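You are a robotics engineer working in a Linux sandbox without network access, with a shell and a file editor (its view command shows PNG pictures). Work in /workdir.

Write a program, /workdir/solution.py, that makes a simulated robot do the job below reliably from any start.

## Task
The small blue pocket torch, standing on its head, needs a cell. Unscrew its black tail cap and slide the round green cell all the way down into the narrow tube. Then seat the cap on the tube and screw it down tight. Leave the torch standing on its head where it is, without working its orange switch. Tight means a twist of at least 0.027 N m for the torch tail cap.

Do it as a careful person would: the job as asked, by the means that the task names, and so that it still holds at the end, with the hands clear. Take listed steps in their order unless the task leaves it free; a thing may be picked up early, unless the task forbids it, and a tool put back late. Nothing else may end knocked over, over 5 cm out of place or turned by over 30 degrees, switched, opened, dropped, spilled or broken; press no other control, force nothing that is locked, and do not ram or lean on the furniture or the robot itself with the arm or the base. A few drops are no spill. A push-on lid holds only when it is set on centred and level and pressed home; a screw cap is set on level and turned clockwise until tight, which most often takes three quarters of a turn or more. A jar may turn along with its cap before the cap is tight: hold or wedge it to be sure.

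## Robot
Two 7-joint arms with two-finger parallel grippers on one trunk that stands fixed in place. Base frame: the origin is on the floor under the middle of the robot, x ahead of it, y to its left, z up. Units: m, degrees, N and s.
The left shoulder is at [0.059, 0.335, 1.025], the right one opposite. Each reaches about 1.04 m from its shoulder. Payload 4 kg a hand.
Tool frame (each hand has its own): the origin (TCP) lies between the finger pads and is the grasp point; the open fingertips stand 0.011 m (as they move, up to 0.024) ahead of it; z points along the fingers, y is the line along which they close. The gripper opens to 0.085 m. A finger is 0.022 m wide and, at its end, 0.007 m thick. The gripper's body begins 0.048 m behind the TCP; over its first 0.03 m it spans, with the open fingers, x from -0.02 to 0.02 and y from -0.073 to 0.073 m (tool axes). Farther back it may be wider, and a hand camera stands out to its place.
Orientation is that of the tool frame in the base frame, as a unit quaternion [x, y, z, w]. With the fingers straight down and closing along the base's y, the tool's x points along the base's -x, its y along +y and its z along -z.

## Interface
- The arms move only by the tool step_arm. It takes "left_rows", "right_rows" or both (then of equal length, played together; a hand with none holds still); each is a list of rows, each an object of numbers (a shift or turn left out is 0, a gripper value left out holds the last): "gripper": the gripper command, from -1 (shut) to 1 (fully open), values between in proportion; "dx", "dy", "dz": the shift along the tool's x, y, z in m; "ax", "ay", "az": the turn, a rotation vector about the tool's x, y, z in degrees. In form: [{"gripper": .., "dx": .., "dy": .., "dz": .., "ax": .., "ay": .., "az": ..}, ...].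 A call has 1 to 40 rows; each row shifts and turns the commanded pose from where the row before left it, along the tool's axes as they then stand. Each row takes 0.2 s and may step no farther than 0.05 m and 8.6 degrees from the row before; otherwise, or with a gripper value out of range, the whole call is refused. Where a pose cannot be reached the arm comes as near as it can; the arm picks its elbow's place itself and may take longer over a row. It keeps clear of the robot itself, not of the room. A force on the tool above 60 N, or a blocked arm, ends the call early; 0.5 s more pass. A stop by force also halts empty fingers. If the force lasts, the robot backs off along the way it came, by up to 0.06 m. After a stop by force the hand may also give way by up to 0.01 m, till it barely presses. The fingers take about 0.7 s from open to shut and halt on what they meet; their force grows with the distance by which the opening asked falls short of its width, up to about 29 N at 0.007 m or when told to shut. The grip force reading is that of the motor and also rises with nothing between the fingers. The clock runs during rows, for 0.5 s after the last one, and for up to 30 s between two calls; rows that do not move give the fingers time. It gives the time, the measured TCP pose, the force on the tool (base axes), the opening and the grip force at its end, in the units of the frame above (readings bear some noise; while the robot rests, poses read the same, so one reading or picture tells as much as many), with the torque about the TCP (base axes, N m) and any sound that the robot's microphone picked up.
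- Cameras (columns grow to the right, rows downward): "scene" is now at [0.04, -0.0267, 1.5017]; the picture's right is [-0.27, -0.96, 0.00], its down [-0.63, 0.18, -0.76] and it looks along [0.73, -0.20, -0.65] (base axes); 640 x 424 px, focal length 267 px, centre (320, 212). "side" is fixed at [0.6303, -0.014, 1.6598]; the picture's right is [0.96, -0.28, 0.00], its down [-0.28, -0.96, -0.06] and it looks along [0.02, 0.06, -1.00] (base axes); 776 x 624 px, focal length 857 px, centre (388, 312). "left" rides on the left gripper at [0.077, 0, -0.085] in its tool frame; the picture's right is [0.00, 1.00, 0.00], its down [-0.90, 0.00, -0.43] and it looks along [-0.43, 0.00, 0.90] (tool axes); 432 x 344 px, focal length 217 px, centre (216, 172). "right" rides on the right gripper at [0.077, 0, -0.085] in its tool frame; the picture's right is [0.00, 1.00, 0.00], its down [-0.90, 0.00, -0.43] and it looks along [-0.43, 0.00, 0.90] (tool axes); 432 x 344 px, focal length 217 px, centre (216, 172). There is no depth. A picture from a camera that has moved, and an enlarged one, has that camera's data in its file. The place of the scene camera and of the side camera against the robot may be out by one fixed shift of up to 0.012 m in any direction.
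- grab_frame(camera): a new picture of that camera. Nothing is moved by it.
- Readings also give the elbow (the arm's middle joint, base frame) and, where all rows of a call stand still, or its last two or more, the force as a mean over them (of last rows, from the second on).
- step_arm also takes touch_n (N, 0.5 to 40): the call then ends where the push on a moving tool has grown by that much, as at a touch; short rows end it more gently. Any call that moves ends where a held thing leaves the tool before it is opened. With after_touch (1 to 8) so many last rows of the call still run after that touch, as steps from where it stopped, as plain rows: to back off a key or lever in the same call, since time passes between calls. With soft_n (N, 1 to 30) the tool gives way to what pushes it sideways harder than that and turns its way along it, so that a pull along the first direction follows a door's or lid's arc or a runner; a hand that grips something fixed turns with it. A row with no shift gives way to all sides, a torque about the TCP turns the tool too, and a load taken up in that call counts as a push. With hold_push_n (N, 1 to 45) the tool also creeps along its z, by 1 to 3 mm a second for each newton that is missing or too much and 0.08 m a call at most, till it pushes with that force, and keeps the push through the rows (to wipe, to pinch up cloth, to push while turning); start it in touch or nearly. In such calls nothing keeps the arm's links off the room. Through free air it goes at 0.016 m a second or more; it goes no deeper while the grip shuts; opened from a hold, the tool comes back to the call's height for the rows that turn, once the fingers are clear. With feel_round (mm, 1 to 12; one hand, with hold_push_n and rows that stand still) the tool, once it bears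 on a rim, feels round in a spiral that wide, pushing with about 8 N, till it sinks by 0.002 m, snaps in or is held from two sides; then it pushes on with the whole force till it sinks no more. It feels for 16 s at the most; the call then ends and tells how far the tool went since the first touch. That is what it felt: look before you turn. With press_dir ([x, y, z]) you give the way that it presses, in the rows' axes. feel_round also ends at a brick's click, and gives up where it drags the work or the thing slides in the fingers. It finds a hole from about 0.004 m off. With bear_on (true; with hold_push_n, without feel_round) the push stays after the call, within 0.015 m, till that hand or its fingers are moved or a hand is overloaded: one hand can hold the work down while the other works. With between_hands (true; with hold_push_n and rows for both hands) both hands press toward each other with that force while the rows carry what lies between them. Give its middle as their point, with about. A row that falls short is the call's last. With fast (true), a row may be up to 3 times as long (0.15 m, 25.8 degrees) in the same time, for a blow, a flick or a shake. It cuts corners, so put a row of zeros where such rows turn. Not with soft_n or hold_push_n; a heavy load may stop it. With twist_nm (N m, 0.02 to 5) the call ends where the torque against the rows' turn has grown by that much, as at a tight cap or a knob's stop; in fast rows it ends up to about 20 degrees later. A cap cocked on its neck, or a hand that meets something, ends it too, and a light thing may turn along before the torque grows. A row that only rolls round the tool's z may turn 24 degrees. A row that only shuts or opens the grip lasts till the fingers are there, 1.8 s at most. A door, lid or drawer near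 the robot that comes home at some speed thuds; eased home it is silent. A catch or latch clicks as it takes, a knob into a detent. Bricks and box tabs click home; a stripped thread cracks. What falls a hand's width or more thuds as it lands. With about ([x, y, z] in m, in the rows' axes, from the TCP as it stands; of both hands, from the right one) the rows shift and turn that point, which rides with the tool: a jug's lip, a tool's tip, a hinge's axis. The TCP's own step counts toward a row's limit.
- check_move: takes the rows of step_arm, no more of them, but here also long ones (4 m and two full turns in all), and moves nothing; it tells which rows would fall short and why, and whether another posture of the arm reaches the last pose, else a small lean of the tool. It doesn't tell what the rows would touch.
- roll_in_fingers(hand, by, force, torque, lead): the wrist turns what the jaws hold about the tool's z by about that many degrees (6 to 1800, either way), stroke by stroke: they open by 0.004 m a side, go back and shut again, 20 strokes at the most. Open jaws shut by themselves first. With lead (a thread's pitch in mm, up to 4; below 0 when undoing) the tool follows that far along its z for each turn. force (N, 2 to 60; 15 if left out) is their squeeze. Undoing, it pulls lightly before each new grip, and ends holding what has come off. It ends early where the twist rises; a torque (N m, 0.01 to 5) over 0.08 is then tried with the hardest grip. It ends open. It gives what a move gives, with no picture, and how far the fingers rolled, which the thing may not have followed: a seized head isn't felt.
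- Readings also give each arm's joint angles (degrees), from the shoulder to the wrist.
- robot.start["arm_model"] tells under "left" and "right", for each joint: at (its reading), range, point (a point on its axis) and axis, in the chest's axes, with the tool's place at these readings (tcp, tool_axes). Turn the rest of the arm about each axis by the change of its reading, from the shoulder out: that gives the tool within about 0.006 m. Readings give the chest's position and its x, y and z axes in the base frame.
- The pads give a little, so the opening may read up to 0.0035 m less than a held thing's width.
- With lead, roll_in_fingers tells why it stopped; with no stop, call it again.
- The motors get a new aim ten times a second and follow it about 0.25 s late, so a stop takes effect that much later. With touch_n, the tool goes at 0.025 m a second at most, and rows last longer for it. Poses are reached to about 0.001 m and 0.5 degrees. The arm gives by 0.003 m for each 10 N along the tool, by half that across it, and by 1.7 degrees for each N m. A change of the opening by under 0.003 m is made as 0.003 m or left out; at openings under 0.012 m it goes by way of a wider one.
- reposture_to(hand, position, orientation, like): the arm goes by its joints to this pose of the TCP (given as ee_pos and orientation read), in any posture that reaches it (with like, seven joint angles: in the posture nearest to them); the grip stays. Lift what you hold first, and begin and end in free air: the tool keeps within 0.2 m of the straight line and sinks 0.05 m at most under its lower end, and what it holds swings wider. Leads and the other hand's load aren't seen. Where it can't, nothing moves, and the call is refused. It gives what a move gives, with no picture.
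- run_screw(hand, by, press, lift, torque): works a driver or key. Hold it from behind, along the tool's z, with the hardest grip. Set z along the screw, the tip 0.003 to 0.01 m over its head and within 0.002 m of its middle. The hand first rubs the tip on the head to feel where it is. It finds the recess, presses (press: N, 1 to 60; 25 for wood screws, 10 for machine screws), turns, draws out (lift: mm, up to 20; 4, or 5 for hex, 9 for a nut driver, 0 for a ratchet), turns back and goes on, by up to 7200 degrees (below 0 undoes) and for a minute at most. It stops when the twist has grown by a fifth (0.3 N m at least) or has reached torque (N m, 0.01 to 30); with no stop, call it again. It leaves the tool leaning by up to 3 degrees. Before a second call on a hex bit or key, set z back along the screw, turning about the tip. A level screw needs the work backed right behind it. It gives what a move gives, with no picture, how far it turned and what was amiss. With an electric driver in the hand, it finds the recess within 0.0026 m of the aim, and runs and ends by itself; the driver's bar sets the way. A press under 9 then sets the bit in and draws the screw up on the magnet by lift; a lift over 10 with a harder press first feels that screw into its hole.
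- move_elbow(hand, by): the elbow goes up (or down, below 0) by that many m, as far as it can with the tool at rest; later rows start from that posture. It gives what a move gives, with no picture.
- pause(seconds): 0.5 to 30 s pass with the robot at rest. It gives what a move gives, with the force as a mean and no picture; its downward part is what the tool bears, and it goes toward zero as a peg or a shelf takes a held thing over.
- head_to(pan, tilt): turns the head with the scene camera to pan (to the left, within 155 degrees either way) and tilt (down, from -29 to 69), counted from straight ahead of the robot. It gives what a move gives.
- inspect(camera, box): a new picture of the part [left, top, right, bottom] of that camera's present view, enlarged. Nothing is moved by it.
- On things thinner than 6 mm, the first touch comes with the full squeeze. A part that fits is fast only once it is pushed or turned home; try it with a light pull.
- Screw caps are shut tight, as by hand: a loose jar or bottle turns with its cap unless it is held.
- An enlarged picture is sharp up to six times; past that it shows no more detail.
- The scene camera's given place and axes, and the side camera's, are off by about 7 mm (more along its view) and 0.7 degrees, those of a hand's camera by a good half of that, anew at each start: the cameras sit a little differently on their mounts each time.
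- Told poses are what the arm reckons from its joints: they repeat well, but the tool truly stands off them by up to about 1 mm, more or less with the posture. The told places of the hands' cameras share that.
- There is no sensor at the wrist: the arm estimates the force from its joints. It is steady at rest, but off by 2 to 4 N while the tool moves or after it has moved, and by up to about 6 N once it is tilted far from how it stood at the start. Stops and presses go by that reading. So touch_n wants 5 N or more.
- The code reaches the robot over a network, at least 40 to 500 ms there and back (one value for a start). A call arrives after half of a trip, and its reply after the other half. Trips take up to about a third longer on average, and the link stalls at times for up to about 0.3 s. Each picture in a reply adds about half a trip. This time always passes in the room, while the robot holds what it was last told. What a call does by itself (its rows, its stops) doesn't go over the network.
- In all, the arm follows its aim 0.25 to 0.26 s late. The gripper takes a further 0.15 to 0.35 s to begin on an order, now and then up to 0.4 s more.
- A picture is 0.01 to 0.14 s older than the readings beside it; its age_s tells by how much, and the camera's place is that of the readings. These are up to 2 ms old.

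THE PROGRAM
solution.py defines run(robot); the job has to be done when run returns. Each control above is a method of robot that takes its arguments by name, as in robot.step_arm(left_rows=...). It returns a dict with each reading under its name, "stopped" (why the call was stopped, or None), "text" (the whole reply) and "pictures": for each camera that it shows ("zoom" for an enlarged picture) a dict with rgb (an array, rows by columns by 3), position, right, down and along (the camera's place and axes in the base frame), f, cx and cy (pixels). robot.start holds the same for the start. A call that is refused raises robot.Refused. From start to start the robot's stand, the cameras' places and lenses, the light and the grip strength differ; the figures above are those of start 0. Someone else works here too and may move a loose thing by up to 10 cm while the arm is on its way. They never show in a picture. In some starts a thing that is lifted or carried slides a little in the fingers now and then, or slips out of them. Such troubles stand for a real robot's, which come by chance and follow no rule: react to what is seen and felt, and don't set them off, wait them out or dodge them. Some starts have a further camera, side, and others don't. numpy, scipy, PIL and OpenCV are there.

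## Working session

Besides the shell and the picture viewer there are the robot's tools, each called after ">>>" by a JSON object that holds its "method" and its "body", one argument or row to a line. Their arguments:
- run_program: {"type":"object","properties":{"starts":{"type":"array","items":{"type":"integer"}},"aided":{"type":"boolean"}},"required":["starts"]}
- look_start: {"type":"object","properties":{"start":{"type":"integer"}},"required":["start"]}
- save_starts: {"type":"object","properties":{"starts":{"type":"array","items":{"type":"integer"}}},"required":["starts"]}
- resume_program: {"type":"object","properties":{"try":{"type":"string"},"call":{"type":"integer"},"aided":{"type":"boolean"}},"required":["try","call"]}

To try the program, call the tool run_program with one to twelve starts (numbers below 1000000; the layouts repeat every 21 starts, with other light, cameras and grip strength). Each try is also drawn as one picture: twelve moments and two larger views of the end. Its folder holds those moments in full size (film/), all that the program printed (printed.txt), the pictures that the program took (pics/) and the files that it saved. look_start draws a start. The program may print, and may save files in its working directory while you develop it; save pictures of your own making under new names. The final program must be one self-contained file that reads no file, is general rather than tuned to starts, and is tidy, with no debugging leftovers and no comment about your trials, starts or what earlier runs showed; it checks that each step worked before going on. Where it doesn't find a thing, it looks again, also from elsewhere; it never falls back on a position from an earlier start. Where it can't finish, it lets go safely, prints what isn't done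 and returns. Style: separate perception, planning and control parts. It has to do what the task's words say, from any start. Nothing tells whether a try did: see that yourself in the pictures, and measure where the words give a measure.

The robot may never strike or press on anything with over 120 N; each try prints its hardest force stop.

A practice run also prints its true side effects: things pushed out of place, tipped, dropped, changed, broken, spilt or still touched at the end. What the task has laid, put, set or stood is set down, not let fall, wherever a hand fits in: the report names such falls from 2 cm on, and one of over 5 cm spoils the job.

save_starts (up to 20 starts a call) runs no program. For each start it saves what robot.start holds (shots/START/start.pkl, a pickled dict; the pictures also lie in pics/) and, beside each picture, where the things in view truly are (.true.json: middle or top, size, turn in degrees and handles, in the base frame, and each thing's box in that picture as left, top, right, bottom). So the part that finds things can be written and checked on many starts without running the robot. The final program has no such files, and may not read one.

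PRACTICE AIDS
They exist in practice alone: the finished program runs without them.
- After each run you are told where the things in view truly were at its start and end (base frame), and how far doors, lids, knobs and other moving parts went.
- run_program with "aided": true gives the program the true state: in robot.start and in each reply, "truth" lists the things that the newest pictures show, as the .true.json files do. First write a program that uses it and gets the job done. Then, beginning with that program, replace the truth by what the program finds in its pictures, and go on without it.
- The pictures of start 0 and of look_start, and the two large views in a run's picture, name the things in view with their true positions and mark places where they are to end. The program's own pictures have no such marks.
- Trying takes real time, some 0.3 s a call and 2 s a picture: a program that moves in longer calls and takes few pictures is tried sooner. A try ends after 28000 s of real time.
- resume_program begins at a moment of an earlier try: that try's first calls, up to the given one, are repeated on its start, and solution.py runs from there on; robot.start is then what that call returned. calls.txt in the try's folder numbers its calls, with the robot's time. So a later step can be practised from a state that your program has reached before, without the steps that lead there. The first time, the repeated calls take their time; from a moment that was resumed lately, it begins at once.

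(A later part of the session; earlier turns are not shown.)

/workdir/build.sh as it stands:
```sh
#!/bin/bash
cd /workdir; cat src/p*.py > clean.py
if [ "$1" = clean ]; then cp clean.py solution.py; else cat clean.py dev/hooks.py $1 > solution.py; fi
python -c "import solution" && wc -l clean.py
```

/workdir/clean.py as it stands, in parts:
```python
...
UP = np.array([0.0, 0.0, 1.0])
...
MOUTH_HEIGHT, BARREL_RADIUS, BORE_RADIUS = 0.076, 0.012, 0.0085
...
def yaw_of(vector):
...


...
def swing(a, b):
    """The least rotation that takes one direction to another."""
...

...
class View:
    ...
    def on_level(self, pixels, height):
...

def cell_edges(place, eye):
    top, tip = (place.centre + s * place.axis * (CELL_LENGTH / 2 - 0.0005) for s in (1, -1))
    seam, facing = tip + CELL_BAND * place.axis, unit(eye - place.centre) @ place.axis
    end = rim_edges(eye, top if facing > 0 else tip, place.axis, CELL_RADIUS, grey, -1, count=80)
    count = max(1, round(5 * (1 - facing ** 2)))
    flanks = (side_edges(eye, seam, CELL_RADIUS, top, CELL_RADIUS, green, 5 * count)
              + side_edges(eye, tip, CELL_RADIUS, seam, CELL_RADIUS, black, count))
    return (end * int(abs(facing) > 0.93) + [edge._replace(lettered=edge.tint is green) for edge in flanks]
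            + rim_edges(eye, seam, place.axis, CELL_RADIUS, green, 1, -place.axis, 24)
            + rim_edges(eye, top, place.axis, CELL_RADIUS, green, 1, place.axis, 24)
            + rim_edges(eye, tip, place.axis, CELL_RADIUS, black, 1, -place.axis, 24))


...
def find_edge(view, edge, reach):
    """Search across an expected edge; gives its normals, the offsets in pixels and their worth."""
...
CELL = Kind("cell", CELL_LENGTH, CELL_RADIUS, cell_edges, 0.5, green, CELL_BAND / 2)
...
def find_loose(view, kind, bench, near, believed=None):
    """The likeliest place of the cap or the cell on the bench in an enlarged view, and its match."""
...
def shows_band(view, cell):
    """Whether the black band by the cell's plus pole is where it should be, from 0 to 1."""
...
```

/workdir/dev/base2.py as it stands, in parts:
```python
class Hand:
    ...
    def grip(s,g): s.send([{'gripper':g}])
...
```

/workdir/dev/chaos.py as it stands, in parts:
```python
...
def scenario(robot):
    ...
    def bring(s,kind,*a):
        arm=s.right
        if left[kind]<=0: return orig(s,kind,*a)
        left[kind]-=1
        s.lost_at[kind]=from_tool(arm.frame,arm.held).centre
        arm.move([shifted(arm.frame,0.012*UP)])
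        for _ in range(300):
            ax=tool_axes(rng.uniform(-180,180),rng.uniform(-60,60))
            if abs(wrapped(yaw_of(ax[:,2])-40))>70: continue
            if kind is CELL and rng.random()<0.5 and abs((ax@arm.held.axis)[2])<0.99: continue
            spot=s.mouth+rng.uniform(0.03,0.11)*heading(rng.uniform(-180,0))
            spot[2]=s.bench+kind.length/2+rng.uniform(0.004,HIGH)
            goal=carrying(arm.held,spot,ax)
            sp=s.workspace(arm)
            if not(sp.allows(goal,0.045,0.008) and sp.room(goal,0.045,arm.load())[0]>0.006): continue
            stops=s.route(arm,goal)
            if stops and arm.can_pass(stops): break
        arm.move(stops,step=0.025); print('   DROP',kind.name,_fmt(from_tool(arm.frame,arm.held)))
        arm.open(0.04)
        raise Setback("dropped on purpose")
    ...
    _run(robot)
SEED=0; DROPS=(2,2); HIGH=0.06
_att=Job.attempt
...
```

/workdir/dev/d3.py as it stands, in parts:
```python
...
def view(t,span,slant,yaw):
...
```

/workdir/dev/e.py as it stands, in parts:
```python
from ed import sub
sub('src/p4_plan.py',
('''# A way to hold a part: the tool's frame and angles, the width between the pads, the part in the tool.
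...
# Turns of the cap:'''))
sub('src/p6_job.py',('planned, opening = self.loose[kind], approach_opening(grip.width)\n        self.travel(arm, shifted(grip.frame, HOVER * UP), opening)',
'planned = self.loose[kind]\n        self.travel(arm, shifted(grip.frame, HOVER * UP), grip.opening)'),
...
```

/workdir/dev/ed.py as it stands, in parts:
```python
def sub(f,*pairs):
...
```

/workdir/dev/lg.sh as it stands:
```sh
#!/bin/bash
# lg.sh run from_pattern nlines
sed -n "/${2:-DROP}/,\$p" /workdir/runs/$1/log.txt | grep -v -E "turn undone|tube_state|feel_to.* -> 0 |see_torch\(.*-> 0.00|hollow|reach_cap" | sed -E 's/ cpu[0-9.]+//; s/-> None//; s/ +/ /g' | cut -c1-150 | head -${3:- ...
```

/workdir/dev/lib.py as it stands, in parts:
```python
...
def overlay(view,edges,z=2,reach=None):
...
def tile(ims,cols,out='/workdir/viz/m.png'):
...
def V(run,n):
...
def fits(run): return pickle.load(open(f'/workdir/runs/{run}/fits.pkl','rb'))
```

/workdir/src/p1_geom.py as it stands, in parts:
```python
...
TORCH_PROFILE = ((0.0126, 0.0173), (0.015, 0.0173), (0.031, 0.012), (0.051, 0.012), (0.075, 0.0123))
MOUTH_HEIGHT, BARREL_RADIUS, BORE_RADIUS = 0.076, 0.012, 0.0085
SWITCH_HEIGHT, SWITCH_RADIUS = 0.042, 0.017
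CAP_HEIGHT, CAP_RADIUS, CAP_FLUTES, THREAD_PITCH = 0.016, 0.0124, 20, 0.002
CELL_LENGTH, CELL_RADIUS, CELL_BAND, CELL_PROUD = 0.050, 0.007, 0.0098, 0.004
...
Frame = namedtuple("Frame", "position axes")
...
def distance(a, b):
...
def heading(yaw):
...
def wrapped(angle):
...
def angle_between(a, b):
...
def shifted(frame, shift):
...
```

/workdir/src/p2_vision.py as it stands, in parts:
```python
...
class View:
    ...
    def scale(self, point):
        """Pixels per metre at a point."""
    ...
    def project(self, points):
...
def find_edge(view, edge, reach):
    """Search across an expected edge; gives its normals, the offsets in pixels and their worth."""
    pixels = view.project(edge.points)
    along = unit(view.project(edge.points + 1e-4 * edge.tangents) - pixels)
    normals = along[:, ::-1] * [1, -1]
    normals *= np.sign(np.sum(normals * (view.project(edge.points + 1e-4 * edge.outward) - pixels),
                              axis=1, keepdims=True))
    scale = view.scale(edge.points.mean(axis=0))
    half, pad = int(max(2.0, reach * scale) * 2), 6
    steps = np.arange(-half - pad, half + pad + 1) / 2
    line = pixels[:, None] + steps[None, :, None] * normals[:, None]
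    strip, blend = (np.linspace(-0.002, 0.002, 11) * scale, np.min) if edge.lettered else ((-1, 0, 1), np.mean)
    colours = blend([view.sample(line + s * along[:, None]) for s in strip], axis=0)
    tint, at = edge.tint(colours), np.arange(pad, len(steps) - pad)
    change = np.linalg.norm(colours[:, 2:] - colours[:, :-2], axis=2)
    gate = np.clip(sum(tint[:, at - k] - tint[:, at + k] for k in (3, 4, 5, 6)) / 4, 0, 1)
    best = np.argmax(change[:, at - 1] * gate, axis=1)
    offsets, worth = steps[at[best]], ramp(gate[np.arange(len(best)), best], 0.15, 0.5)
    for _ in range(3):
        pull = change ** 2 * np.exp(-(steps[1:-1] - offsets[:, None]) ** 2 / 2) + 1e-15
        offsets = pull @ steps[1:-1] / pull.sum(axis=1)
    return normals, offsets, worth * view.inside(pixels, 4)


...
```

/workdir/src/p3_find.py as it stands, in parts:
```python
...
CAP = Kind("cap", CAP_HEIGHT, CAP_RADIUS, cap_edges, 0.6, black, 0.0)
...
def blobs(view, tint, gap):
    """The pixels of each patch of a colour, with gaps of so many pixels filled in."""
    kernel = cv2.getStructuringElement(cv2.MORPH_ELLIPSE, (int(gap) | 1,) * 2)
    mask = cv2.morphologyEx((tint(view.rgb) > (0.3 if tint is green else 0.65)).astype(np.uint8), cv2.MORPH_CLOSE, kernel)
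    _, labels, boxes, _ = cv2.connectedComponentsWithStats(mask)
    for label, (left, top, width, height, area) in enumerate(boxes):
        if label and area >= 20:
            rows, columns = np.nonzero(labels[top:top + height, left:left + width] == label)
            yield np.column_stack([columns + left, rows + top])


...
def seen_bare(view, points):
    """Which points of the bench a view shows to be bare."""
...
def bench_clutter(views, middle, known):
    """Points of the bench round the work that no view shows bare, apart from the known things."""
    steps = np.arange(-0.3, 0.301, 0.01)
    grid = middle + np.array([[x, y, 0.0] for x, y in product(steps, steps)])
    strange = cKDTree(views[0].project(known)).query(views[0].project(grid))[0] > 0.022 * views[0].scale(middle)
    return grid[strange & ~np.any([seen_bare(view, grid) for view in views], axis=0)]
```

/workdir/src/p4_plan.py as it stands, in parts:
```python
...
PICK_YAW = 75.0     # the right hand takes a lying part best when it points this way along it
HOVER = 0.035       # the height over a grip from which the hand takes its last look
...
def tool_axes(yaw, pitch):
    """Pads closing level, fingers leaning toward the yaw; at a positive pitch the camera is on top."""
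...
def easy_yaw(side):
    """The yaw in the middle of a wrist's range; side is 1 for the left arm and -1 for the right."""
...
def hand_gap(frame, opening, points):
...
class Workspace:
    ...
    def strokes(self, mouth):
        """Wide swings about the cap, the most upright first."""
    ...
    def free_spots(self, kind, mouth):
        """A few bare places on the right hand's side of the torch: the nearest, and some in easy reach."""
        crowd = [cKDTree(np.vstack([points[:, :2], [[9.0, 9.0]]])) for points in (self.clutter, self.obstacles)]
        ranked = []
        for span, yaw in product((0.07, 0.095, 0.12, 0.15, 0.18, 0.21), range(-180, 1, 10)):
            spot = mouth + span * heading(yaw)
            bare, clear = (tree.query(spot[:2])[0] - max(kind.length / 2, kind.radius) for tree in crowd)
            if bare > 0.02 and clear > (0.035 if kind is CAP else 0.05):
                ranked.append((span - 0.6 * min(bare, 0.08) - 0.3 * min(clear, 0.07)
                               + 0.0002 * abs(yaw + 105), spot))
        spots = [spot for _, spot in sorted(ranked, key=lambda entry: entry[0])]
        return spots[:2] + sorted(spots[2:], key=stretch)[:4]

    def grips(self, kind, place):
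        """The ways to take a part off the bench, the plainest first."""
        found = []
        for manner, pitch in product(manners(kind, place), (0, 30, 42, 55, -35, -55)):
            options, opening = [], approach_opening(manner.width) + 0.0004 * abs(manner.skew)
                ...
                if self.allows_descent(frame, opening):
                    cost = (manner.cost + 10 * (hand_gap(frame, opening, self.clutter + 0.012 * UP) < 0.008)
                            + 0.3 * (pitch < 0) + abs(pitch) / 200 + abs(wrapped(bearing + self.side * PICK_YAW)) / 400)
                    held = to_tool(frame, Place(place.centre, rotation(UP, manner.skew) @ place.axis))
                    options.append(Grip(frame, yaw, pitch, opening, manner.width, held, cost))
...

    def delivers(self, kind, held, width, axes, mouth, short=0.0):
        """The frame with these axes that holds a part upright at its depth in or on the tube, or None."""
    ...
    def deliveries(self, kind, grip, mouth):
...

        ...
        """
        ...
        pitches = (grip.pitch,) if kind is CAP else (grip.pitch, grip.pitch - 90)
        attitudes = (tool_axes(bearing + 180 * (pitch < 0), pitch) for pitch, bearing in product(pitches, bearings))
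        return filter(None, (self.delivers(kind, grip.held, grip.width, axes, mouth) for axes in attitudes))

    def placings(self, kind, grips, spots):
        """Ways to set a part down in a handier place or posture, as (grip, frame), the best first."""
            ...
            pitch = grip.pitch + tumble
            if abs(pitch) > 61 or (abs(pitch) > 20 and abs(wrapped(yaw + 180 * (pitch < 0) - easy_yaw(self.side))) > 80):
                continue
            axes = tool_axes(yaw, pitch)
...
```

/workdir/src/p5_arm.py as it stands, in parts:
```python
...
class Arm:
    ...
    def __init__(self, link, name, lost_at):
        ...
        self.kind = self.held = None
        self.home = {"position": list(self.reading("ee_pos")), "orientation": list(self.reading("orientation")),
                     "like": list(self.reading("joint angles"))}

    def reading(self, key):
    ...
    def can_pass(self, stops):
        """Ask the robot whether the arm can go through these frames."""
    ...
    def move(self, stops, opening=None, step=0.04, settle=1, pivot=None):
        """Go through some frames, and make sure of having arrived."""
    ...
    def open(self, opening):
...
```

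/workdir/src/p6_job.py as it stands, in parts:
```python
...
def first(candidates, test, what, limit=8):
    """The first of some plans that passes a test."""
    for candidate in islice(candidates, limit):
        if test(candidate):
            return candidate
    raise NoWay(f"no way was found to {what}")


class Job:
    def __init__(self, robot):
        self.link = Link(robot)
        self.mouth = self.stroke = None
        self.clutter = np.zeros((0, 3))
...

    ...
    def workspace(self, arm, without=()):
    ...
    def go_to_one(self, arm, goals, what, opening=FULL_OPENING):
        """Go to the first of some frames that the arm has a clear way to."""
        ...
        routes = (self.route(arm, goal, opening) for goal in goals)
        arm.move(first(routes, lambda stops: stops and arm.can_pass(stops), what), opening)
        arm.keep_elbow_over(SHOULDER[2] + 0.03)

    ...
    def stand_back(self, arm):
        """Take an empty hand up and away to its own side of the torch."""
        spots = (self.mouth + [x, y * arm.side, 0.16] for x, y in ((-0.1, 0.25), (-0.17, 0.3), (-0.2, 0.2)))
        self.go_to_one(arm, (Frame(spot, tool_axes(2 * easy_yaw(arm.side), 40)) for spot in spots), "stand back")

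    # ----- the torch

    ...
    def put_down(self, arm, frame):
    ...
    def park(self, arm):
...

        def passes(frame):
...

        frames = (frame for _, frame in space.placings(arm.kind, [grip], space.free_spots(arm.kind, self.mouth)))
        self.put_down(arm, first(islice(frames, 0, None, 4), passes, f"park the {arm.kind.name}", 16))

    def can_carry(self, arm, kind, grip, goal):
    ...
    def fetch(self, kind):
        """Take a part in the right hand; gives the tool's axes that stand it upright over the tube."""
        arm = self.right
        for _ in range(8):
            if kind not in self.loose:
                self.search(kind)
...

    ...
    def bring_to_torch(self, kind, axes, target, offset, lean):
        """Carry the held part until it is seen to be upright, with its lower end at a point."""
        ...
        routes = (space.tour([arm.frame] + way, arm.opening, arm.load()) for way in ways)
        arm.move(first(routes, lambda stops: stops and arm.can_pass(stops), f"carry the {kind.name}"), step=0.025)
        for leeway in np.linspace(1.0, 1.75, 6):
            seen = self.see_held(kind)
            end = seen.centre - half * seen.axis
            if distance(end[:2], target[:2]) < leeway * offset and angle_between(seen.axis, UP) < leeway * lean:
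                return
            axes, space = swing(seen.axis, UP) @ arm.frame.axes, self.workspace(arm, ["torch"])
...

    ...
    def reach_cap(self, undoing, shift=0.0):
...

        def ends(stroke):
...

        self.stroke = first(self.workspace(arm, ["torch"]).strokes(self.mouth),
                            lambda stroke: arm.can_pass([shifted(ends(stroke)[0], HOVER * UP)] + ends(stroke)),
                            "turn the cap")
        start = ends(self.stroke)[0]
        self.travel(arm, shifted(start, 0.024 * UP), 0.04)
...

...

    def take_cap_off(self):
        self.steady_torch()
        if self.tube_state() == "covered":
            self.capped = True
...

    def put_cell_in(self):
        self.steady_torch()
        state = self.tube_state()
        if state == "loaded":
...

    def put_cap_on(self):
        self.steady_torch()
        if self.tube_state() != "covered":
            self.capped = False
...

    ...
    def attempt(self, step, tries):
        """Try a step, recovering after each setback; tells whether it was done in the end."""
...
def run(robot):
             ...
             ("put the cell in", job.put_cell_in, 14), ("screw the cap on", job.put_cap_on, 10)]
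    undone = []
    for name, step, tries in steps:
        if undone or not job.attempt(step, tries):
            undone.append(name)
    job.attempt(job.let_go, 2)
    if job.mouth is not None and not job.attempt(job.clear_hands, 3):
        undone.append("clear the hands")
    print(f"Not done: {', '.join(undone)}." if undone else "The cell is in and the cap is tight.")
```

```bash
cd /workdir/dev && python - <<'E'
from ed import sub
sub('src/p1_geom.py',("SWITCH_HEIGHT, SWITCH_RADIUS = 0.042, 0.017\n",""),
("MOUTH_HEIGHT, BARREL_RADIUS, BORE_RADIUS = 0.076, 0.012, 0.0085","MOUTH_HEIGHT, SWITCH_HEIGHT, BARREL_RADIUS, BORE_RADIUS = 0.076, 0.042, 0.012, 0.0085"))
sub('src/p2_vision.py',
("""    strip, blend = (np.linspace(-0.002, 0.002, 11) * scale, np.min) if edge.lettered else ((-1, 0, 1), np.mean)
""","""    strip = np.linspace(-0.002, 0.002, 11) * scale if edge.lettered else (-1, 0, 1)
    blend = np.min if edge.lettered else np.mean
"""))
sub('src/p3_find.py',
("""    mask = cv2.morphologyEx((tint(view.rgb) > (0.3 if tint is green else 0.65)).astype(np.uint8), cv2.MORPH_CLOSE, kernel)
    _, labels, boxes, _ = cv2.connectedComponentsWithStats(mask)
""","""    mask = (tint(view.rgb) > (0.3 if tint is green else 0.65)).astype(np.uint8)
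    _, labels, boxes, _ = cv2.connectedComponentsWithStats(cv2.morphologyEx(mask, cv2.MORPH_CLOSE, kernel))
"""),
("""    strange = cKDTree(views[0].project(known)).query(views[0].project(grid))[0] > 0.022 * views[0].scale(middle)
    return grid[strange & ~np.any([seen_bare(view, grid) for view in views], axis=0)]
""","""    apart, _ = cKDTree(views[0].project(known)).query(views[0].project(grid))
    bare = np.any([seen_bare(view, grid) for view in views], axis=0)
    return grid[(apart > 0.022 * views[0].scale(middle)) & ~bare]
"""))
sub('src/p4_plan.py',
("""        crowd = [cKDTree(np.vstack([points[:, :2], [[9.0, 9.0]]])) for points in (self.clutter, self.obstacles)]
        ranked = []
""","""        crowd, ranked = [cKDTree(points[:, :2]) for points in (self.clutter, self.obstacles)], []
"""),
("""                    cost = (manner.cost + 10 * (hand_gap(frame, opening, self.clutter + 0.012 * UP) < 0.008)
                            + 0.3 * (pitch < 0) + abs(pitch) / 200 + abs(wrapped(bearing + self.side * PICK_YAW)) / 400)
""","""                    cramped = hand_gap(frame, opening, self.clutter + 0.012 * UP) < 0.008
                    cost = (manner.cost + 10 * cramped + 0.3 * (pitch < 0) + abs(pitch) / 200
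                            + abs(wrapped(bearing + self.side * PICK_YAW)) / 400)
"""),
("""        attitudes = (tool_axes(bearing + 180 * (pitch < 0), pitch) for pitch, bearing in product(pitches, bearings))
        return filter(None, (self.delivers(kind, grip.held, grip.width, axes, mouth) for axes in attitudes))
""","""        for pitch, bearing in product(pitches, bearings):
            axes = tool_axes(bearing + 180 * (pitch < 0), pitch)
            frame = self.delivers(kind, grip.held, grip.width, axes, mouth)
            if frame:
                yield frame
"""),
("""            if abs(pitch) > 61 or (abs(pitch) > 20 and abs(wrapped(yaw + 180 * (pitch < 0) - easy_yaw(self.side))) > 80):
""","""            askance = abs(wrapped(yaw + 180 * (pitch < 0) - easy_yaw(self.side)))
            if abs(pitch) > 61 or (abs(pitch) > 20 and askance > 80):
"""))
sub('src/p5_arm.py',
("""        self.home = {"position": list(self.reading("ee_pos")), "orientation": list(self.reading("orientation")),
                     "like": list(self.reading("joint angles"))}
""","""        self.home = {"position": list(self.reading("ee_pos")), "like": list(self.reading("joint angles")),
                     "orientation": list(self.reading("orientation"))}
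"""))
sub('src/p6_job.py',
("""        spots = (self.mouth + [x, y * arm.side, 0.16] for x, y in ((-0.1, 0.25), (-0.17, 0.3), (-0.2, 0.2)))
        self.go_to_one(arm, (Frame(spot, tool_axes(2 * easy_yaw(arm.side), 40)) for spot in spots), "stand back")
""","""        spots = (self.mouth + [x, y * arm.side, 0.16] for x, y in ((-0.1, 0.25), (-0.17, 0.3), (-0.2, 0.2)))
        axes = tool_axes(2 * easy_yaw(arm.side), 40)
        self.go_to_one(arm, (Frame(spot, axes) for spot in spots), "stand back")
"""),
("""        frames = (frame for _, frame in space.placings(arm.kind, [grip], space.free_spots(arm.kind, self.mouth)))
        self.put_down(arm, first(islice(frames, 0, None, 4), passes, f"park the {arm.kind.name}", 16))
""","""        placings = space.placings(arm.kind, [grip], space.free_spots(arm.kind, self.mouth))
        frames = (frame for _, frame in islice(placings, 0, None, 4))
        self.put_down(arm, first(frames, passes, f"park the {arm.kind.name}", 16))
"""),
("""        arm.move(first(routes, lambda stops: stops and arm.can_pass(stops), f"carry the {kind.name}"), step=0.025)
""","""        arm.move(first(routes, arm.can_pass, f"carry the {kind.name}"), step=0.025)
"""),
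("""        arm.move(first(routes, lambda stops: stops and arm.can_pass(stops), what), opening)
""","""        arm.move(first(routes, arm.can_pass, what), opening)
"""),
("""        if test(candidate):
""","""        if candidate and test(candidate):
"""),
("""            if distance(end[:2], target[:2]) < leeway * offset and angle_between(seen.axis, UP) < leeway * lean:
""","""            if max(distance(end[:2], target[:2]) / offset, angle_between(seen.axis, UP) / lean) < leeway:
"""),
("""        self.stroke = first(self.workspace(arm, ["torch"]).strokes(self.mouth),
                            lambda stroke: arm.can_pass([shifted(ends(stroke)[0], HOVER * UP)] + ends(stroke)),
                            "turn the cap")
""","""        def passes(stroke):
            return arm.can_pass([shifted(ends(stroke)[0], HOVER * UP)] + ends(stroke))

        self.stroke = first(self.workspace(arm, ["torch"]).strokes(self.mouth), passes, "turn the cap")
"""),
("""        arm = self.right
        self.bring_to_torch(CAP, self.fetch(CAP), self.mouth + 0.012 * UP - 0.026 * heading(PICK_YAW), 0.003, 4.0)
""","""        arm, axes = self.right, self.fetch(CAP)
        self.bring_to_torch(CAP, axes, self.mouth + 0.012 * UP - 0.026 * heading(PICK_YAW), 0.003, 4.0)
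"""),
("""class Job:
    def __init__""","""class Job:
    \"\"\"What is known of the torch and the parts, and the steps that work on them.\"\"\"

    def __init__"""),
("""    def take_cap_off(self):
""","""    def take_cap_off(self):
        \"\"\"Unscrew and park the cap, and see that the tube is open.\"\"\"
"""),
("""    def put_cell_in(self):
""","""    def put_cell_in(self):
        \"\"\"Lower the cell into the tube as far as the fingers can go, and see that it slides home.\"\"\"
"""),
("""    def put_cap_on(self):
""","""    def put_cap_on(self):
        \"\"\"Seat the cap and screw it down; one that sits askew or stays high comes off again.\"\"\"
"""),
("""    undone = []
    for name, step, tries in steps:
        if undone or not job.attempt(step, tries):
            undone.append(name)
""","""    missed = []
    for name, step, tries in steps:
        if missed or not job.attempt(step, tries):
            missed.append(name)
"""),
("""        undone.append("clear the hands")
    print(f"Not done: {', '.join(undone)}." if undone else""","""        missed.append("clear the hands")
    print(f"Not done: {', '.join(missed)}." if missed else"""))
E
python - <<'E'
from scipy.spatial import cKDTree; import numpy as np
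print(cKDTree(np.zeros((0,2))).query([0.1,0.2]))
E
cd /workdir; awk 'length>110{print FILENAME":"FNR": "$0}' src/*.py; sed -i 's/^SEED=0/SEED=1/' dev/chaos.py; ./build.sh dev/chaos.py
```

```text
(inf, 0)
1609 clean.py
```

```bash
cd /workdir && python - <<'E'
s=open('dev/chaos.py').read()
s=s.replace("""            if kind is CELL and rng.random()<0.5 and abs((ax@arm.held.axis)[2])<0.99: continue
""","""            stand=kind is CELL and left[kind]==1
            if stand:
                ax=swing(ax@arm.held.axis,UP)@ax
                if angle_between(ax[:,2],-UP)>60 or abs(wrapped(yaw_of(ax[:,2])-40))>70: continue
""").replace("rng.uniform(0.004,HIGH)","rng.uniform(0.004,0.008 if stand else HIGH)").replace("DROPS=(2,2)","DROPS=(2,1)")
open('dev/chaos.py','w').write(s)
E
./build.sh dev/chaos.py
```

```text
1609 clean.py
```

>>> {"method": "run_program", "body": {
  "starts": [6,8,10,13],
  "aided": true
}}

```text
start 6: the program ran to its end; ended at 582 s after 471 calls; force stops 0; side effects: none; picture: runs/032_start6/film.png
truly, at the start (base frame, m): pocket torch middle [0.73, 0.1, 0.798], turned -90.0 degrees; rechargeable cell middle [0.71, -0.05, 0.767], turned 90.0 degrees; pocket torch tube top [0.73, 0.1, 0.79], turned -90.0 degrees; torch tail cap middle [0.73, 0.1, 0.844], turned -90.0 degrees
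truly, at the end (base frame, m): pocket torch middle [0.73, 0.099, 0.798], turned -89.0 degrees; rechargeable cell middle [0.772, 0.051, 0.767], turned -11.0 degrees; pocket torch tube top [0.73, 0.099, 0.79], turned -89.0 degrees; torch tail cap middle [0.718, 0.033, 0.768], turned -74.0 degrees; pocket torch switch middle [0.715, 0.099, 0.802], slid to -0.0 (shut 0.0, open 0.006); stylus middle [0.87, -0.301, 0.764], turned 75.0 degrees; torch reflector middle [0.961, -0.157, 0.777], turned -58.0 degrees; cell tester sliding contact middle [0.94, 0.495, 0.79], slid to 0.0 (shut 0.0, open 0.012); treble knob middle [0.899, 0.152, 0.771], turned to 50.0 degrees (shut -135.0, open 135.0); cell tester middle [0.96, 0.455, 0.776], turned -90.0 degrees; bass knob middle [0.904, 0.133, 0.771], turned to -0.0 degrees (shut -135.0, open 135.0); black lamp wire middle [0.989, -0.137, 0.782]; red clip jaw middle [0.98, -0.079, 0.767], turned to -0.0 degrees (shut 0.0, open 14.0); yellow lamp wire middle [0.995, -0.147, 0.779]; sponge middle [0.72, 0.7, 0.776]; red clip middle [0.979, -0.079, 0.764], turned 164.0 degrees
truly, parts that move: pocket torch switch slides from 0 (shut) to 6 (open) mm: -0 at the start, -0 to -0 on the way, -0 at the end; volume knob turns from 0 (shut) to 270 (open) degrees: 70 at the start, 70 to 70 on the way, 70 at the end; bass knob turns from -135 (shut) to 135 (open) degrees: -0 at the start, -0 to -0 on the way, -0 at the end; treble knob turns from -135 (shut) to 135 (open) degrees: 50 at the start, 50 to 50 on the way, 50 at the end; red clip jaw turns from 0 (shut) to 14 (open) degrees: -0 at the start, -0 to -0 on the way, -0 at the end; small black clip jaw turns from 0 (shut) to 14 (open) degrees: -0 at the start, -0 to -0 on the way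, -0 at the end; cell tester sliding contact slides from 0 (shut) to 12 (open) mm: 0 at the start, 0 to 0 on the way, 0 at the end; phone power button slides from 0 (shut) to 0 (open) mm: -0 at the start, -0 to -0 on the way, -0 at the end
7 setbacks; Not done: put the cell in, screw the cap on.

start 8: the program ran to its end; ended at 347 s after 269 calls; force stops 0; side effects: none; picture: runs/032_start8/film.png
truly, at the start (base frame, m): pocket torch middle [0.73, 0.05, 0.798], turned -90.0 degrees; rechargeable cell middle [0.71, -0.1, 0.767], turned 90.0 degrees; pocket torch tube top [0.73, 0.05, 0.79], turned -90.0 degrees; torch tail cap middle [0.73, 0.05, 0.844], turned -90.0 degrees; pocket torch switch middle [0.715, 0.05, 0.802], slid to -0.0 (shut 0.0, open 0.006)
truly, at the end (base frame, m): pocket torch middle [0.73, 0.05, 0.798], turned -89.0 degrees; rechargeable cell middle [0.73, 0.049, 0.815], turned 168.0 degrees; pocket torch tube top [0.73, 0.05, 0.79], turned -89.0 degrees; torch tail cap middle [0.73, 0.05, 0.844], turned -169.0 degrees; pocket torch switch middle [0.715, 0.049, 0.802], slid to -0.0 (shut 0.0, open 0.006); stylus middle [0.87, -0.351, 0.764], turned 75.0 degrees; torch reflector middle [0.961, -0.207, 0.777], turned -58.0 degrees; cell tester sliding contact middle [0.94, 0.445, 0.79], slid to 0.0 (shut 0.0, open 0.012); treble knob middle [0.899, 0.102, 0.771], turned to 50.0 degrees (shut -135.0, open 135.0); cell tester middle [0.96, 0.405, 0.776], turned -90.0 degrees; bass knob middle [0.904, 0.083, 0.771], turned to -0.0 degrees (shut -135.0, open 135.0); black lamp wire middle [0.989, -0.187, 0.782]; red clip jaw middle [0.98, -0.129, 0.767], turned to -0.0 degrees (shut 0.0, open 14.0);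 yellow lamp wire middle [0.995, -0.197, 0.779]; sponge middle [0.72, 0.65, 0.776]; red clip middle [0.979, -0.129, 0.764], turned 164.0 degrees
truly, parts that move: pocket torch switch slides from 0 (shut) to 6 (open) mm: -0 at the start, -0 to -0 on the way, -0 at the end; volume knob turns from 0 (shut) to 270 (open) degrees: 70 at the start, 70 to 70 on the way, 70 at the end; bass knob turns from -135 (shut) to 135 (open) degrees: -0 at the start, -0 to -0 on the way, -0 at the end; treble knob turns from -135 (shut) to 135 (open) degrees: 50 at the start, 50 to 50 on the way, 50 at the end; red clip jaw turns from 0 (shut) to 14 (open) degrees: -0 at the start, -0 to -0 on the way, -0 at the end; small black clip jaw turns from 0 (shut) to 14 (open) degrees: -0 at the start, -0 to -0 on the way, -0 at the end; cell tester sliding contact slides from 0 (shut) to 12 (open) mm: 0 at the start, 0 to 0 on the way, 0 at the end
4 setbacks; The cell is in and the cap is tight.

start 10: the program ran to its end; ended at 508 s after 320 calls; force stops 0; side effects: none; picture: runs/032_start10/film.png
truly, at the start (base frame, m): pocket torch middle [0.68, 0.1, 0.798], turned -90.0 degrees; rechargeable cell middle [0.66, -0.05, 0.767], turned 90.0 degrees; pocket torch tube top [0.68, 0.1, 0.79], turned -90.0 degrees; torch tail cap middle [0.68, 0.1, 0.844], turned -90.0 degrees; pocket torch switch middle [0.665, 0.1, 0.802], slid to -0.0 (shut 0.0, open 0.006); stylus middle [0.82, -0.301, 0.764], turned 75.0 degrees; treble knob middle [0.849, 0.152, 0.771], turned to 50.0 degrees (shut -135.0, open 135.0); bass knob middle [0.854, 0.133, 0.771], turned to -0.0 degrees (shut -135.0, open 135.0)
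truly, at the end (base frame, m): pocket torch middle [0.68, 0.099, 0.798], turned -88.0 degrees; rechargeable cell middle [0.68, 0.099, 0.815], turned 162.0 degrees; pocket torch tube top [0.68, 0.099, 0.79], turned -88.0 degrees; torch tail cap middle [0.68, 0.099, 0.844], turned -125.0 degrees; pocket torch switch middle [0.665, 0.099, 0.802], slid to -0.0 (shut 0.0, open 0.006); stylus middle [0.82, -0.301, 0.764], turned 75.0 degrees; torch reflector middle [0.911, -0.157, 0.777], turned -58.0 degrees; treble knob middle [0.849, 0.152, 0.771], turned to 50.0 degrees (shut -135.0, open 135.0); cell tester middle [0.91, 0.455, 0.776], turned -90.0 degrees; bass knob middle [0.854, 0.133, 0.771], turned to -0.0 degrees (shut -135.0, open 135.0); black lamp wire middle [0.939, -0.137, 0.782]; sponge middle [0.67, 0.7, 0.776]; red clip jaw middle [0.93, -0.079, 0.767], turned to -0.0 degrees (shut 0.0, open 14.0); yellow lamp wire middle [0.945, -0.147, 0.779]; red clip middle [0.929, -0.079, 0.764], turned 164.0 degrees; red lamp wire middle [0.948, -0.15, 0.781]
truly, parts that move: pocket torch switch slides from 0 (shut) to 6 (open) mm: -0 at the start, -0 to -0 on the way, -0 at the end; treble knob turns from -135 (shut) to 135 (open) degrees: 50 at the start, 50 to 50 on the way, 50 at the end; bass knob turns from -135 (shut) to 135 (open) degrees: -0 at the start, -0 to -0 on the way, -0 at the end; volume knob turns from 0 (shut) to 270 (open) degrees: 70 at the start, 70 to 70 on the way, 70 at the end; red clip jaw turns from 0 (shut) to 14 (open) degrees: -0 at the start, -0 to -0 on the way, -0 at the end; small black clip jaw turns from 0 (shut) to 14 (open) degrees: -0 at the start, -0 to -0 on the way, -0 at the end; tail cap spring slides from 0 (shut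) to 2 (open) mm: -0 at the start, -0 to -0 on the way, -0 at the end
4 setbacks; The cell is in and the cap is tight.

start 13: the program ran to its end; ended at 258 s after 233 calls; force stops 0; side effects: pocket torch/cap tipped; picture: runs/032_start13/film.png
truly, at the start (base frame, m): pocket torch middle [0.68, 0.1, 0.798], turned -90.0 degrees; rechargeable cell middle [0.66, -0.05, 0.767], turned 90.0 degrees; pocket torch tube top [0.68, 0.1, 0.79], turned -90.0 degrees; torch tail cap middle [0.68, 0.1, 0.844], turned -90.0 degrees; pocket torch switch middle [0.665, 0.1, 0.802], slid to -0.0 (shut 0.0, open 0.006); stylus middle [0.82, -0.301, 0.764], turned 75.0 degrees
truly, at the end (base frame, m): pocket torch middle [0.68, 0.099, 0.798], turned -89.0 degrees; rechargeable cell middle [0.68, 0.1, 0.815], turned 132.0 degrees; pocket torch tube top [0.68, 0.099, 0.79], turned -89.0 degrees; torch tail cap middle [0.536, 0.017, 0.773], turned 62.0 degrees; pocket torch switch middle [0.665, 0.099, 0.802], slid to -0.0 (shut 0.0, open 0.006); stylus middle [0.82, -0.301, 0.764], turned 75.0 degrees; torch reflector middle [0.911, -0.157, 0.777], turned -58.0 degrees; cell tester sliding contact middle [0.89, 0.495, 0.79], slid to 0.0 (shut 0.0, open 0.012); treble knob middle [0.849, 0.152, 0.771], turned to 50.0 degrees (shut -135.0, open 135.0); cell tester middle [0.91, 0.455, 0.776], turned -90.0 degrees; bass knob middle [0.854, 0.133, 0.771], turned to -0.0 degrees (shut -135.0, open 135.0); black lamp wire middle [0.939, -0.137, 0.782]; sponge middle [0.67, 0.7, 0.776]; red clip jaw middle [0.93, -0.079, 0.767], turned to -0.0 degrees (shut 0.0, open 14.0); yellow lamp wire middle [0.945, -0.147, 0.779]; red clip middle [0.929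, -0.079, 0.764], turned 164.0 degrees
truly, parts that move: pocket torch switch slides from 0 (shut) to 6 (open) mm: -0 at the start, -0 to -0 on the way, -0 at the end; bass knob turns from -135 (shut) to 135 (open) degrees: -0 at the start, -0 to -0 on the way, -0 at the end; volume knob turns from 0 (shut) to 270 (open) degrees: 70 at the start, 70 to 70 on the way, 70 at the end; treble knob turns from -135 (shut) to 135 (open) degrees: 50 at the start, 50 to 50 on the way, 50 at the end; red clip jaw turns from 0 (shut) to 14 (open) degrees: -0 at the start, -0 to -0 on the way, -0 at the end; cell tester sliding contact slides from 0 (shut) to 12 (open) mm: 0 at the start, 0 to 0 on the way, 0 at the end; small black clip jaw turns from 0 (shut) to 14 (open) degrees: -0 at the start, -0 to -0 on the way, -0 at the end; tail cap spring slides from 0 (shut) to 2 (open) mm: -0 at the start, -0 to -0 on the way, -0 at the end
9 setbacks; Not done: screw the cap on.
```

```bash
cd /workdir/dev; ./lg.sh 032_start6 DROP 300 | grep -E "DROP|Setback|rearrange|search\(|pick_up|put_down|check_move|study.*True" | sed -E 's/ el .*//' | cut -c1-130 | head -50; echo; ./lg.sh 032_start13 "DROP cap" 300 | grep -v register| sed -E 's/ el .*//' | cut -c1-130 | head -24
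```

```text
 DROP cell [651.4 66.1 789.7] ax(y40 t0.0)
Setback: dropped on purpose.
 186.0 search(cell) -> EXC v52
Setback: the cell wasn't found.
 261.1 search(cell) -> EXC v89
Setback: the cell wasn't found.
 337.1 search(cell) -> EXC v126
Setback: the cell wasn't found.
 414.2 search(cell) -> EXC v163
Setback: the cell wasn't found.
 490.5 search(cell) -> EXC v200
Setback: the cell wasn't found.
 535.7 study(right cell [650.3 75.7 766.5]) -> True [652.5 65.4 784.5] ax(y0 t0.0) T [651. 64. 785.] y-70.0 t90 v218
 535.7 search(cell) v218
 553.2 study(right cell [652.5 65.4 784.5]) -> True [652.2 63.2 784.3] ax(y0 t0.0) T [651. 64. 785.] y-70.0 t90 v223
 559.4 pick_up(right cell G(y75 p30 w0.014 c0.15))
 DROP cell [803.3 44. 807.9] ax(y173 t60.0)
Setback: dropped on purpose.

 DROP cap [617.9 52.7 825. ] ax(y-170 t70.1)
Setback: dropped on purpose.
 168.3 view_from(right [617.9 52.7 759.5] 0.3 0)
 168.3 study(right cap [536.1 18.9 771.9]) -> True [535.9 17.4 771.9] ax(y-29 t90.0) T [536. 18. 773.] y61.0 t90 v42
 168.3 search(cap) v42
 171.7 study(right cap [535.9 17.4 771.9]) -> True [536.1 17.1 771.9] ax(y-30 t90.0) T [536. 18. 773.] y61.0 t90 v43
 177.5 pick_up(right cap G(y359 p0 w0.0248 c2.06)) -> EXC v43
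 177.5 rearrange(cap) -> EXC v43
Setback: the right hand didn't get hold of the cap.
 182.1 view_from(right [536.1 17.1 759.5] 0.3 0)
 182.1 study(right cap [534.7 15.8 771.9]) -> True [535. 15.4 771.9] ax(y-29 t90.0) T [535. 15. 773.] y61.0 t90 v46
 182.1 search(cap) v46
 185.8 study(right cap [535. 15.4 771.9]) -> True [534.7 14.7 771.9] ax(y-30 t90.0) T [535. 15. 773.] y61.0 t90 v47
 191.0 pick_up(right cap G(y359 p0 w0.0248 c2.06)) -> EXC v47
 191.0 rearrange(cap) -> EXC v47
Setback: the right hand didn't get hold of the cap.
 195.5 view_from(right [534.7 14.7 759.5] 0.3 0)
 195.5 study(right cap [535. 14.7 771.9]) -> True [535.2 14.5 771.9] ax(y-29 t90.0) T [535. 14. 772.] y61.0 t90 v50
 195.5 search(cap) v50
 199.1 study(right cap [535.2 14.5 771.9]) -> True [534.9 13.9 771.9] ax(y-30 t90.0) T [535. 14. 772.] y61.0 t90 v51
 204.8 pick_up(right cap G(y359 p0 w0.0248 c2.06)) -> EXC v51
 204.8 rearrange(cap) -> EXC v51
Setback: the right hand didn't get hold of the cap.
 209.4 view_from(right [534.9 13.9 759.5] 0.3 0)
```

```bash
cd /workdir/dev; cat > t5.py <<'E'
from lib import *
run=sys.argv[1]; lo,hi=int(sys.argv[2]),int(sys.argv[3]); ims=[]
for n in sorted({f[0][0] for f in fits(run) if f[2]=='cell_edges' and f[5]=='study' and lo<=f[0][0]<=hi}):
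    v=V(run,n); c=np.array(v.d['truth']['rechargeable cell']['centre']); bench=v.d['mouth'][2]-MOUTH_HEIGHT
    mid=v.on_level((v.size-1)/2,bench+0.007)
    if distance(mid[:2],c[:2])>0.05: continue
    p,m=find_loose(v,CELL,bench,mid)
    if p is None: print(n,None); continue
    print(n,p.axis.round(1),round(m,2),'band',round(float(shows_band(v,p)),2),[(e.tint.__name__[:2],len(e.points),round(float(np.mean((lambda r:r[2]*(abs(r[1])<0.0005*v.scale(p.centre)))(find_edge(v,e,0.0006)))),1)) for e in cell_edges(p,v.origin)])
    if n%2==int(sys.argv[4]) or 1:
        im=overlay(v,cell_edges(p,v.origin),1); cv2.putText(im,f"{n} {m:.2f}",(4,14),0,0.45,(255,0,0),1); ims.append(im)
tile(ims[::2][:8],4)
E
python t5.py 032_start6 15 52 0
```

```text
19 [-0. -1.  0.] 0.96 band 1.0 [('gr', 25, 1.0), ('gr', 25, 1.0), ('bl', 5, 0.8), ('bl', 5, 0.8), ('gr', 11, 1.0), ('gr', 11, 0.8), ('bl', 11, 1.0)]
25 [0. 0. 1.] 0.33 band 1.0 [('gr', 10, 0.1), ('gr', 10, 0.0), ('bl', 2, 0.0), ('bl', 2, 0.5), ('gr', 10, 0.7), ('gr', 10, 0.2), ('bl', 10, 0.4)]
27 [0. 0. 1.] 0.36 band 1.0 [('gr', 10, 0.1), ('gr', 10, 0.1), ('bl', 2, 0.0), ('bl', 2, 0.5), ('gr', 10, 0.8), ('gr', 10, 0.3), ('bl', 10, 0.6)]
33 [0. 0. 1.] 0.46 band 1.0 [('gr', 10, 0.1), ('gr', 10, 0.0), ('bl', 2, 0.2), ('bl', 2, 0.0), ('gr', 10, 0.7), ('gr', 10, 0.7), ('bl', 10, 0.8)]
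35 [0. 0. 1.] 0.5 band 1.0 [('gr', 10, 0.2), ('gr', 10, 0.0), ('bl', 2, 0.2), ('bl', 2, 0.0), ('gr', 10, 0.8), ('gr', 10, 0.7), ('bl', 10, 0.8)]
37 [0. 0. 1.] 0.44 band 1.0 [('gr', 10, 0.1), ('gr', 10, 0.1), ('bl', 2, 0.0), ('bl', 2, 0.5), ('gr', 10, 0.8), ('gr', 10, 0.5), ('bl', 10, 0.4)]
39 [0. 0. 1.] 0.38 band 1.0 [('gr', 10, 0.0), ('gr', 10, 0.1), ('bl', 2, 0.0), ('bl', 2, 0.5), ('gr', 10, 0.7), ('gr', 10, 0.3), ('bl', 10, 0.5)]
45 [0. 0. 1.] 0.44 band 1.0 [('gr', 5, 0.1), ('gr', 5, 0.1), ('bl', 1, 0.0), ('bl', 1, 0.4), ('gr', 10, 0.7), ('gr', 10, 0.7), ('bl', 10, 0.3)]
47 [0. 0. 1.] 0.41 band 1.0 [('gr', 5, 0.0), ('gr', 5, 0.2), ('bl', 1, 0.0), ('bl', 1, 0.4), ('gr', 10, 0.6), ('gr', 10, 0.6), ('bl', 10, 0.4)]
49 [0. 0. 1.] 0.44 band 1.0 [('gr', 5, 0.3), ('gr', 5, 0.0), ('bl', 1, 0.3), ('bl', 1, 0.0), ('gr', 10, 0.8), ('gr', 10, 0.7), ('bl', 10, 0.1)]
51 [0. 0. 1.] 0.47 band 1.0 [('gr', 5, 0.4), ('gr', 5, 0.0), ('bl', 1, 0.3), ('bl', 1, 0.3), ('gr', 10, 0.8), ('gr', 10, 0.7), ('bl', 10, 0.3)]
```

View /workdir/viz/m.png

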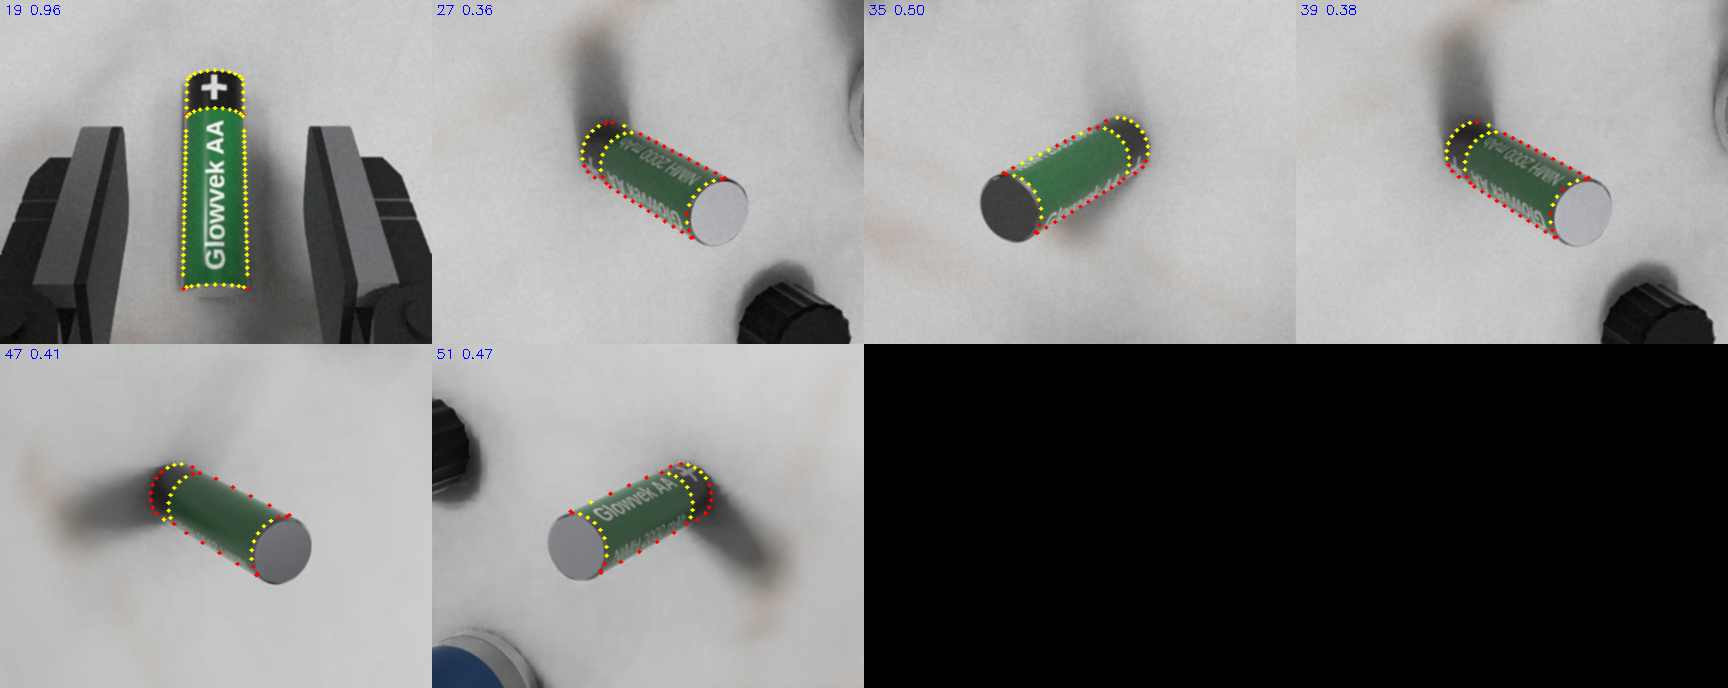

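```bash
cd /workdir/dev; cat plansim.py
```

```text
# offline geometric test of fetch(): how many regrasps from random resting places?
from lib import *
import time
seed=int(sys.argv[1]); N=int(sys.argv[2]); rng=np.random.default_rng(seed)
class FA:
    def __init__(s,name): s.name=name; s.side=1 if name=='left' else -1; s.kind=s.held=None; s.opening=0.085
    load=Arm.load
    def can_pass(s,st): return True
    def twisted(s): return False
    def keep_elbow_up(s): pass
    def move(s,stops,opening=None,**k):
        s.frame=stops[-1]; s.opening=opening or s.opening
    def open(s,o): s.opening=o; s.kind=None
class J(Job):
    def __init__(s,mouth):
        s.left,s.right=FA('left'),FA('right'); s.mouth=mouth; s.loose={}; s.lost_at={}; s.capped=False; s.steadied=False; s.log=[]
        s.left.frame=Frame(np.array([.48,.25,1.07]),tool_axes(0,0)); s.right.frame=Frame(np.array([.52,-.16,1.03]),tool_axes(0,0))
        g=np.array([[x,y,0] for x in np.arange(-.34,.27,.01) for y in np.arange(-.36,.25,.01)])
        bad=(g[:,0]<-.17+(0.73-mouth[0])*0)|((g[:,0]>.15)&(g[:,1]>-.12))|(g[:,0]>.21)
        s.clutter=g[bad]+mouth-MOUTH_HEIGHT*UP
    def steady_torch(s):
        if s.steadied: return
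        if distance(s.right.frame.position,s.mouth)<0.15: s.stand_back(s.right)
        f=next(s.workspace(s.left,['torch']).barrel_grips(s.mouth),None)
        if f is None: raise Setback('no barrel grip')
        s.left.frame=f; s.left.opening=0.024; s.steadied=True; s.log.append('S')
        s.right.frame=next(s.workspace(s.right).viewpoints(s.mouth-0.02*UP,0.2,90))
    def pick_up(s,arm,kind,grip):
        s.travel(arm,shifted(grip.frame,HOVER*UP),grip.opening); del s.loose[kind]
        arm.frame=shifted(grip.frame,LIFT*UP); arm.kind,arm.held,arm.opening=kind,grip.held,grip.width; s.log.append(f"{arm.name[0]}(y{wrapped(grip.yaw):.0f} p{grip.pitch} w{grip.width*1000:.0f})")
    def put_down(s,arm,frame):
        s.travel(arm,shifted(frame,LIFT*UP)); p=from_tool(frame,arm.held); s.loose[arm.kind]=p; arm.kind=None; arm.frame=shifted(frame,HOVER*UP); arm.opening+=0.018
        s.log.append('>'+fmt(p,s.mouth))
def fmt(p,m): return f"[{(p.centre-m)[0]*1000:.0f},{(p.centre-m)[1]*1000:.0f} "+(('up' if p.axis[2]>0 else 'inv') if stands(p.axis) else f"a{yaw_of(-p.axis):.0f}")+']'
from collections import Counter
C=Counter()
for i in range(N):
    mouth=np.array([[.73,.1],[.68,.1],[.73,.05]][i%3]+[.836]); kind=(CELL,CAP)[rng.integers(2)]
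    j=J(mouth); j.steady_torch(); j.log=[]
    if kind is CELL: j.loose[CAP]=resting(CAP,mouth+0.07*heading(-105),UP,j.bench)
    while 1:
        u=rng.random(); axis=heading(rng.uniform(-180,180)) if u<(0.85 if kind is CELL else 0.4) else UP*rng.choice([1,-1])
        p=resting(kind,mouth+rng.uniform(0.025,0.13)*heading(rng.uniform(-180,180)),axis,j.bench)
        if j.workspace(j.right).tree.query(cylinder_points(p,kind.length,kind.radius))[0].min()>0.004 and distance(p.centre[:2],mouth[:2])>0.018+kind.radius: break
    j.loose[kind]=p; j.right.frame=next(j.workspace(j.right).viewpoints(p.centre,0.3,0)); t=time.process_time()
    try: j.fetch(kind); r='ok'
    except Setback as e: r='FAIL '+str(e)
    n=sum(l[0]=='>' for l in j.log); C[kind.name,r[:4],n]+=1
    if r!='ok' or n>3 or len(sys.argv)>3: print(i,kind.name,fmt(p,mouth),' '.join(j.log)[:230],r,f"{time.process_time()-t:.0f}s",flush=True)
print(sorted(C.items()))
```

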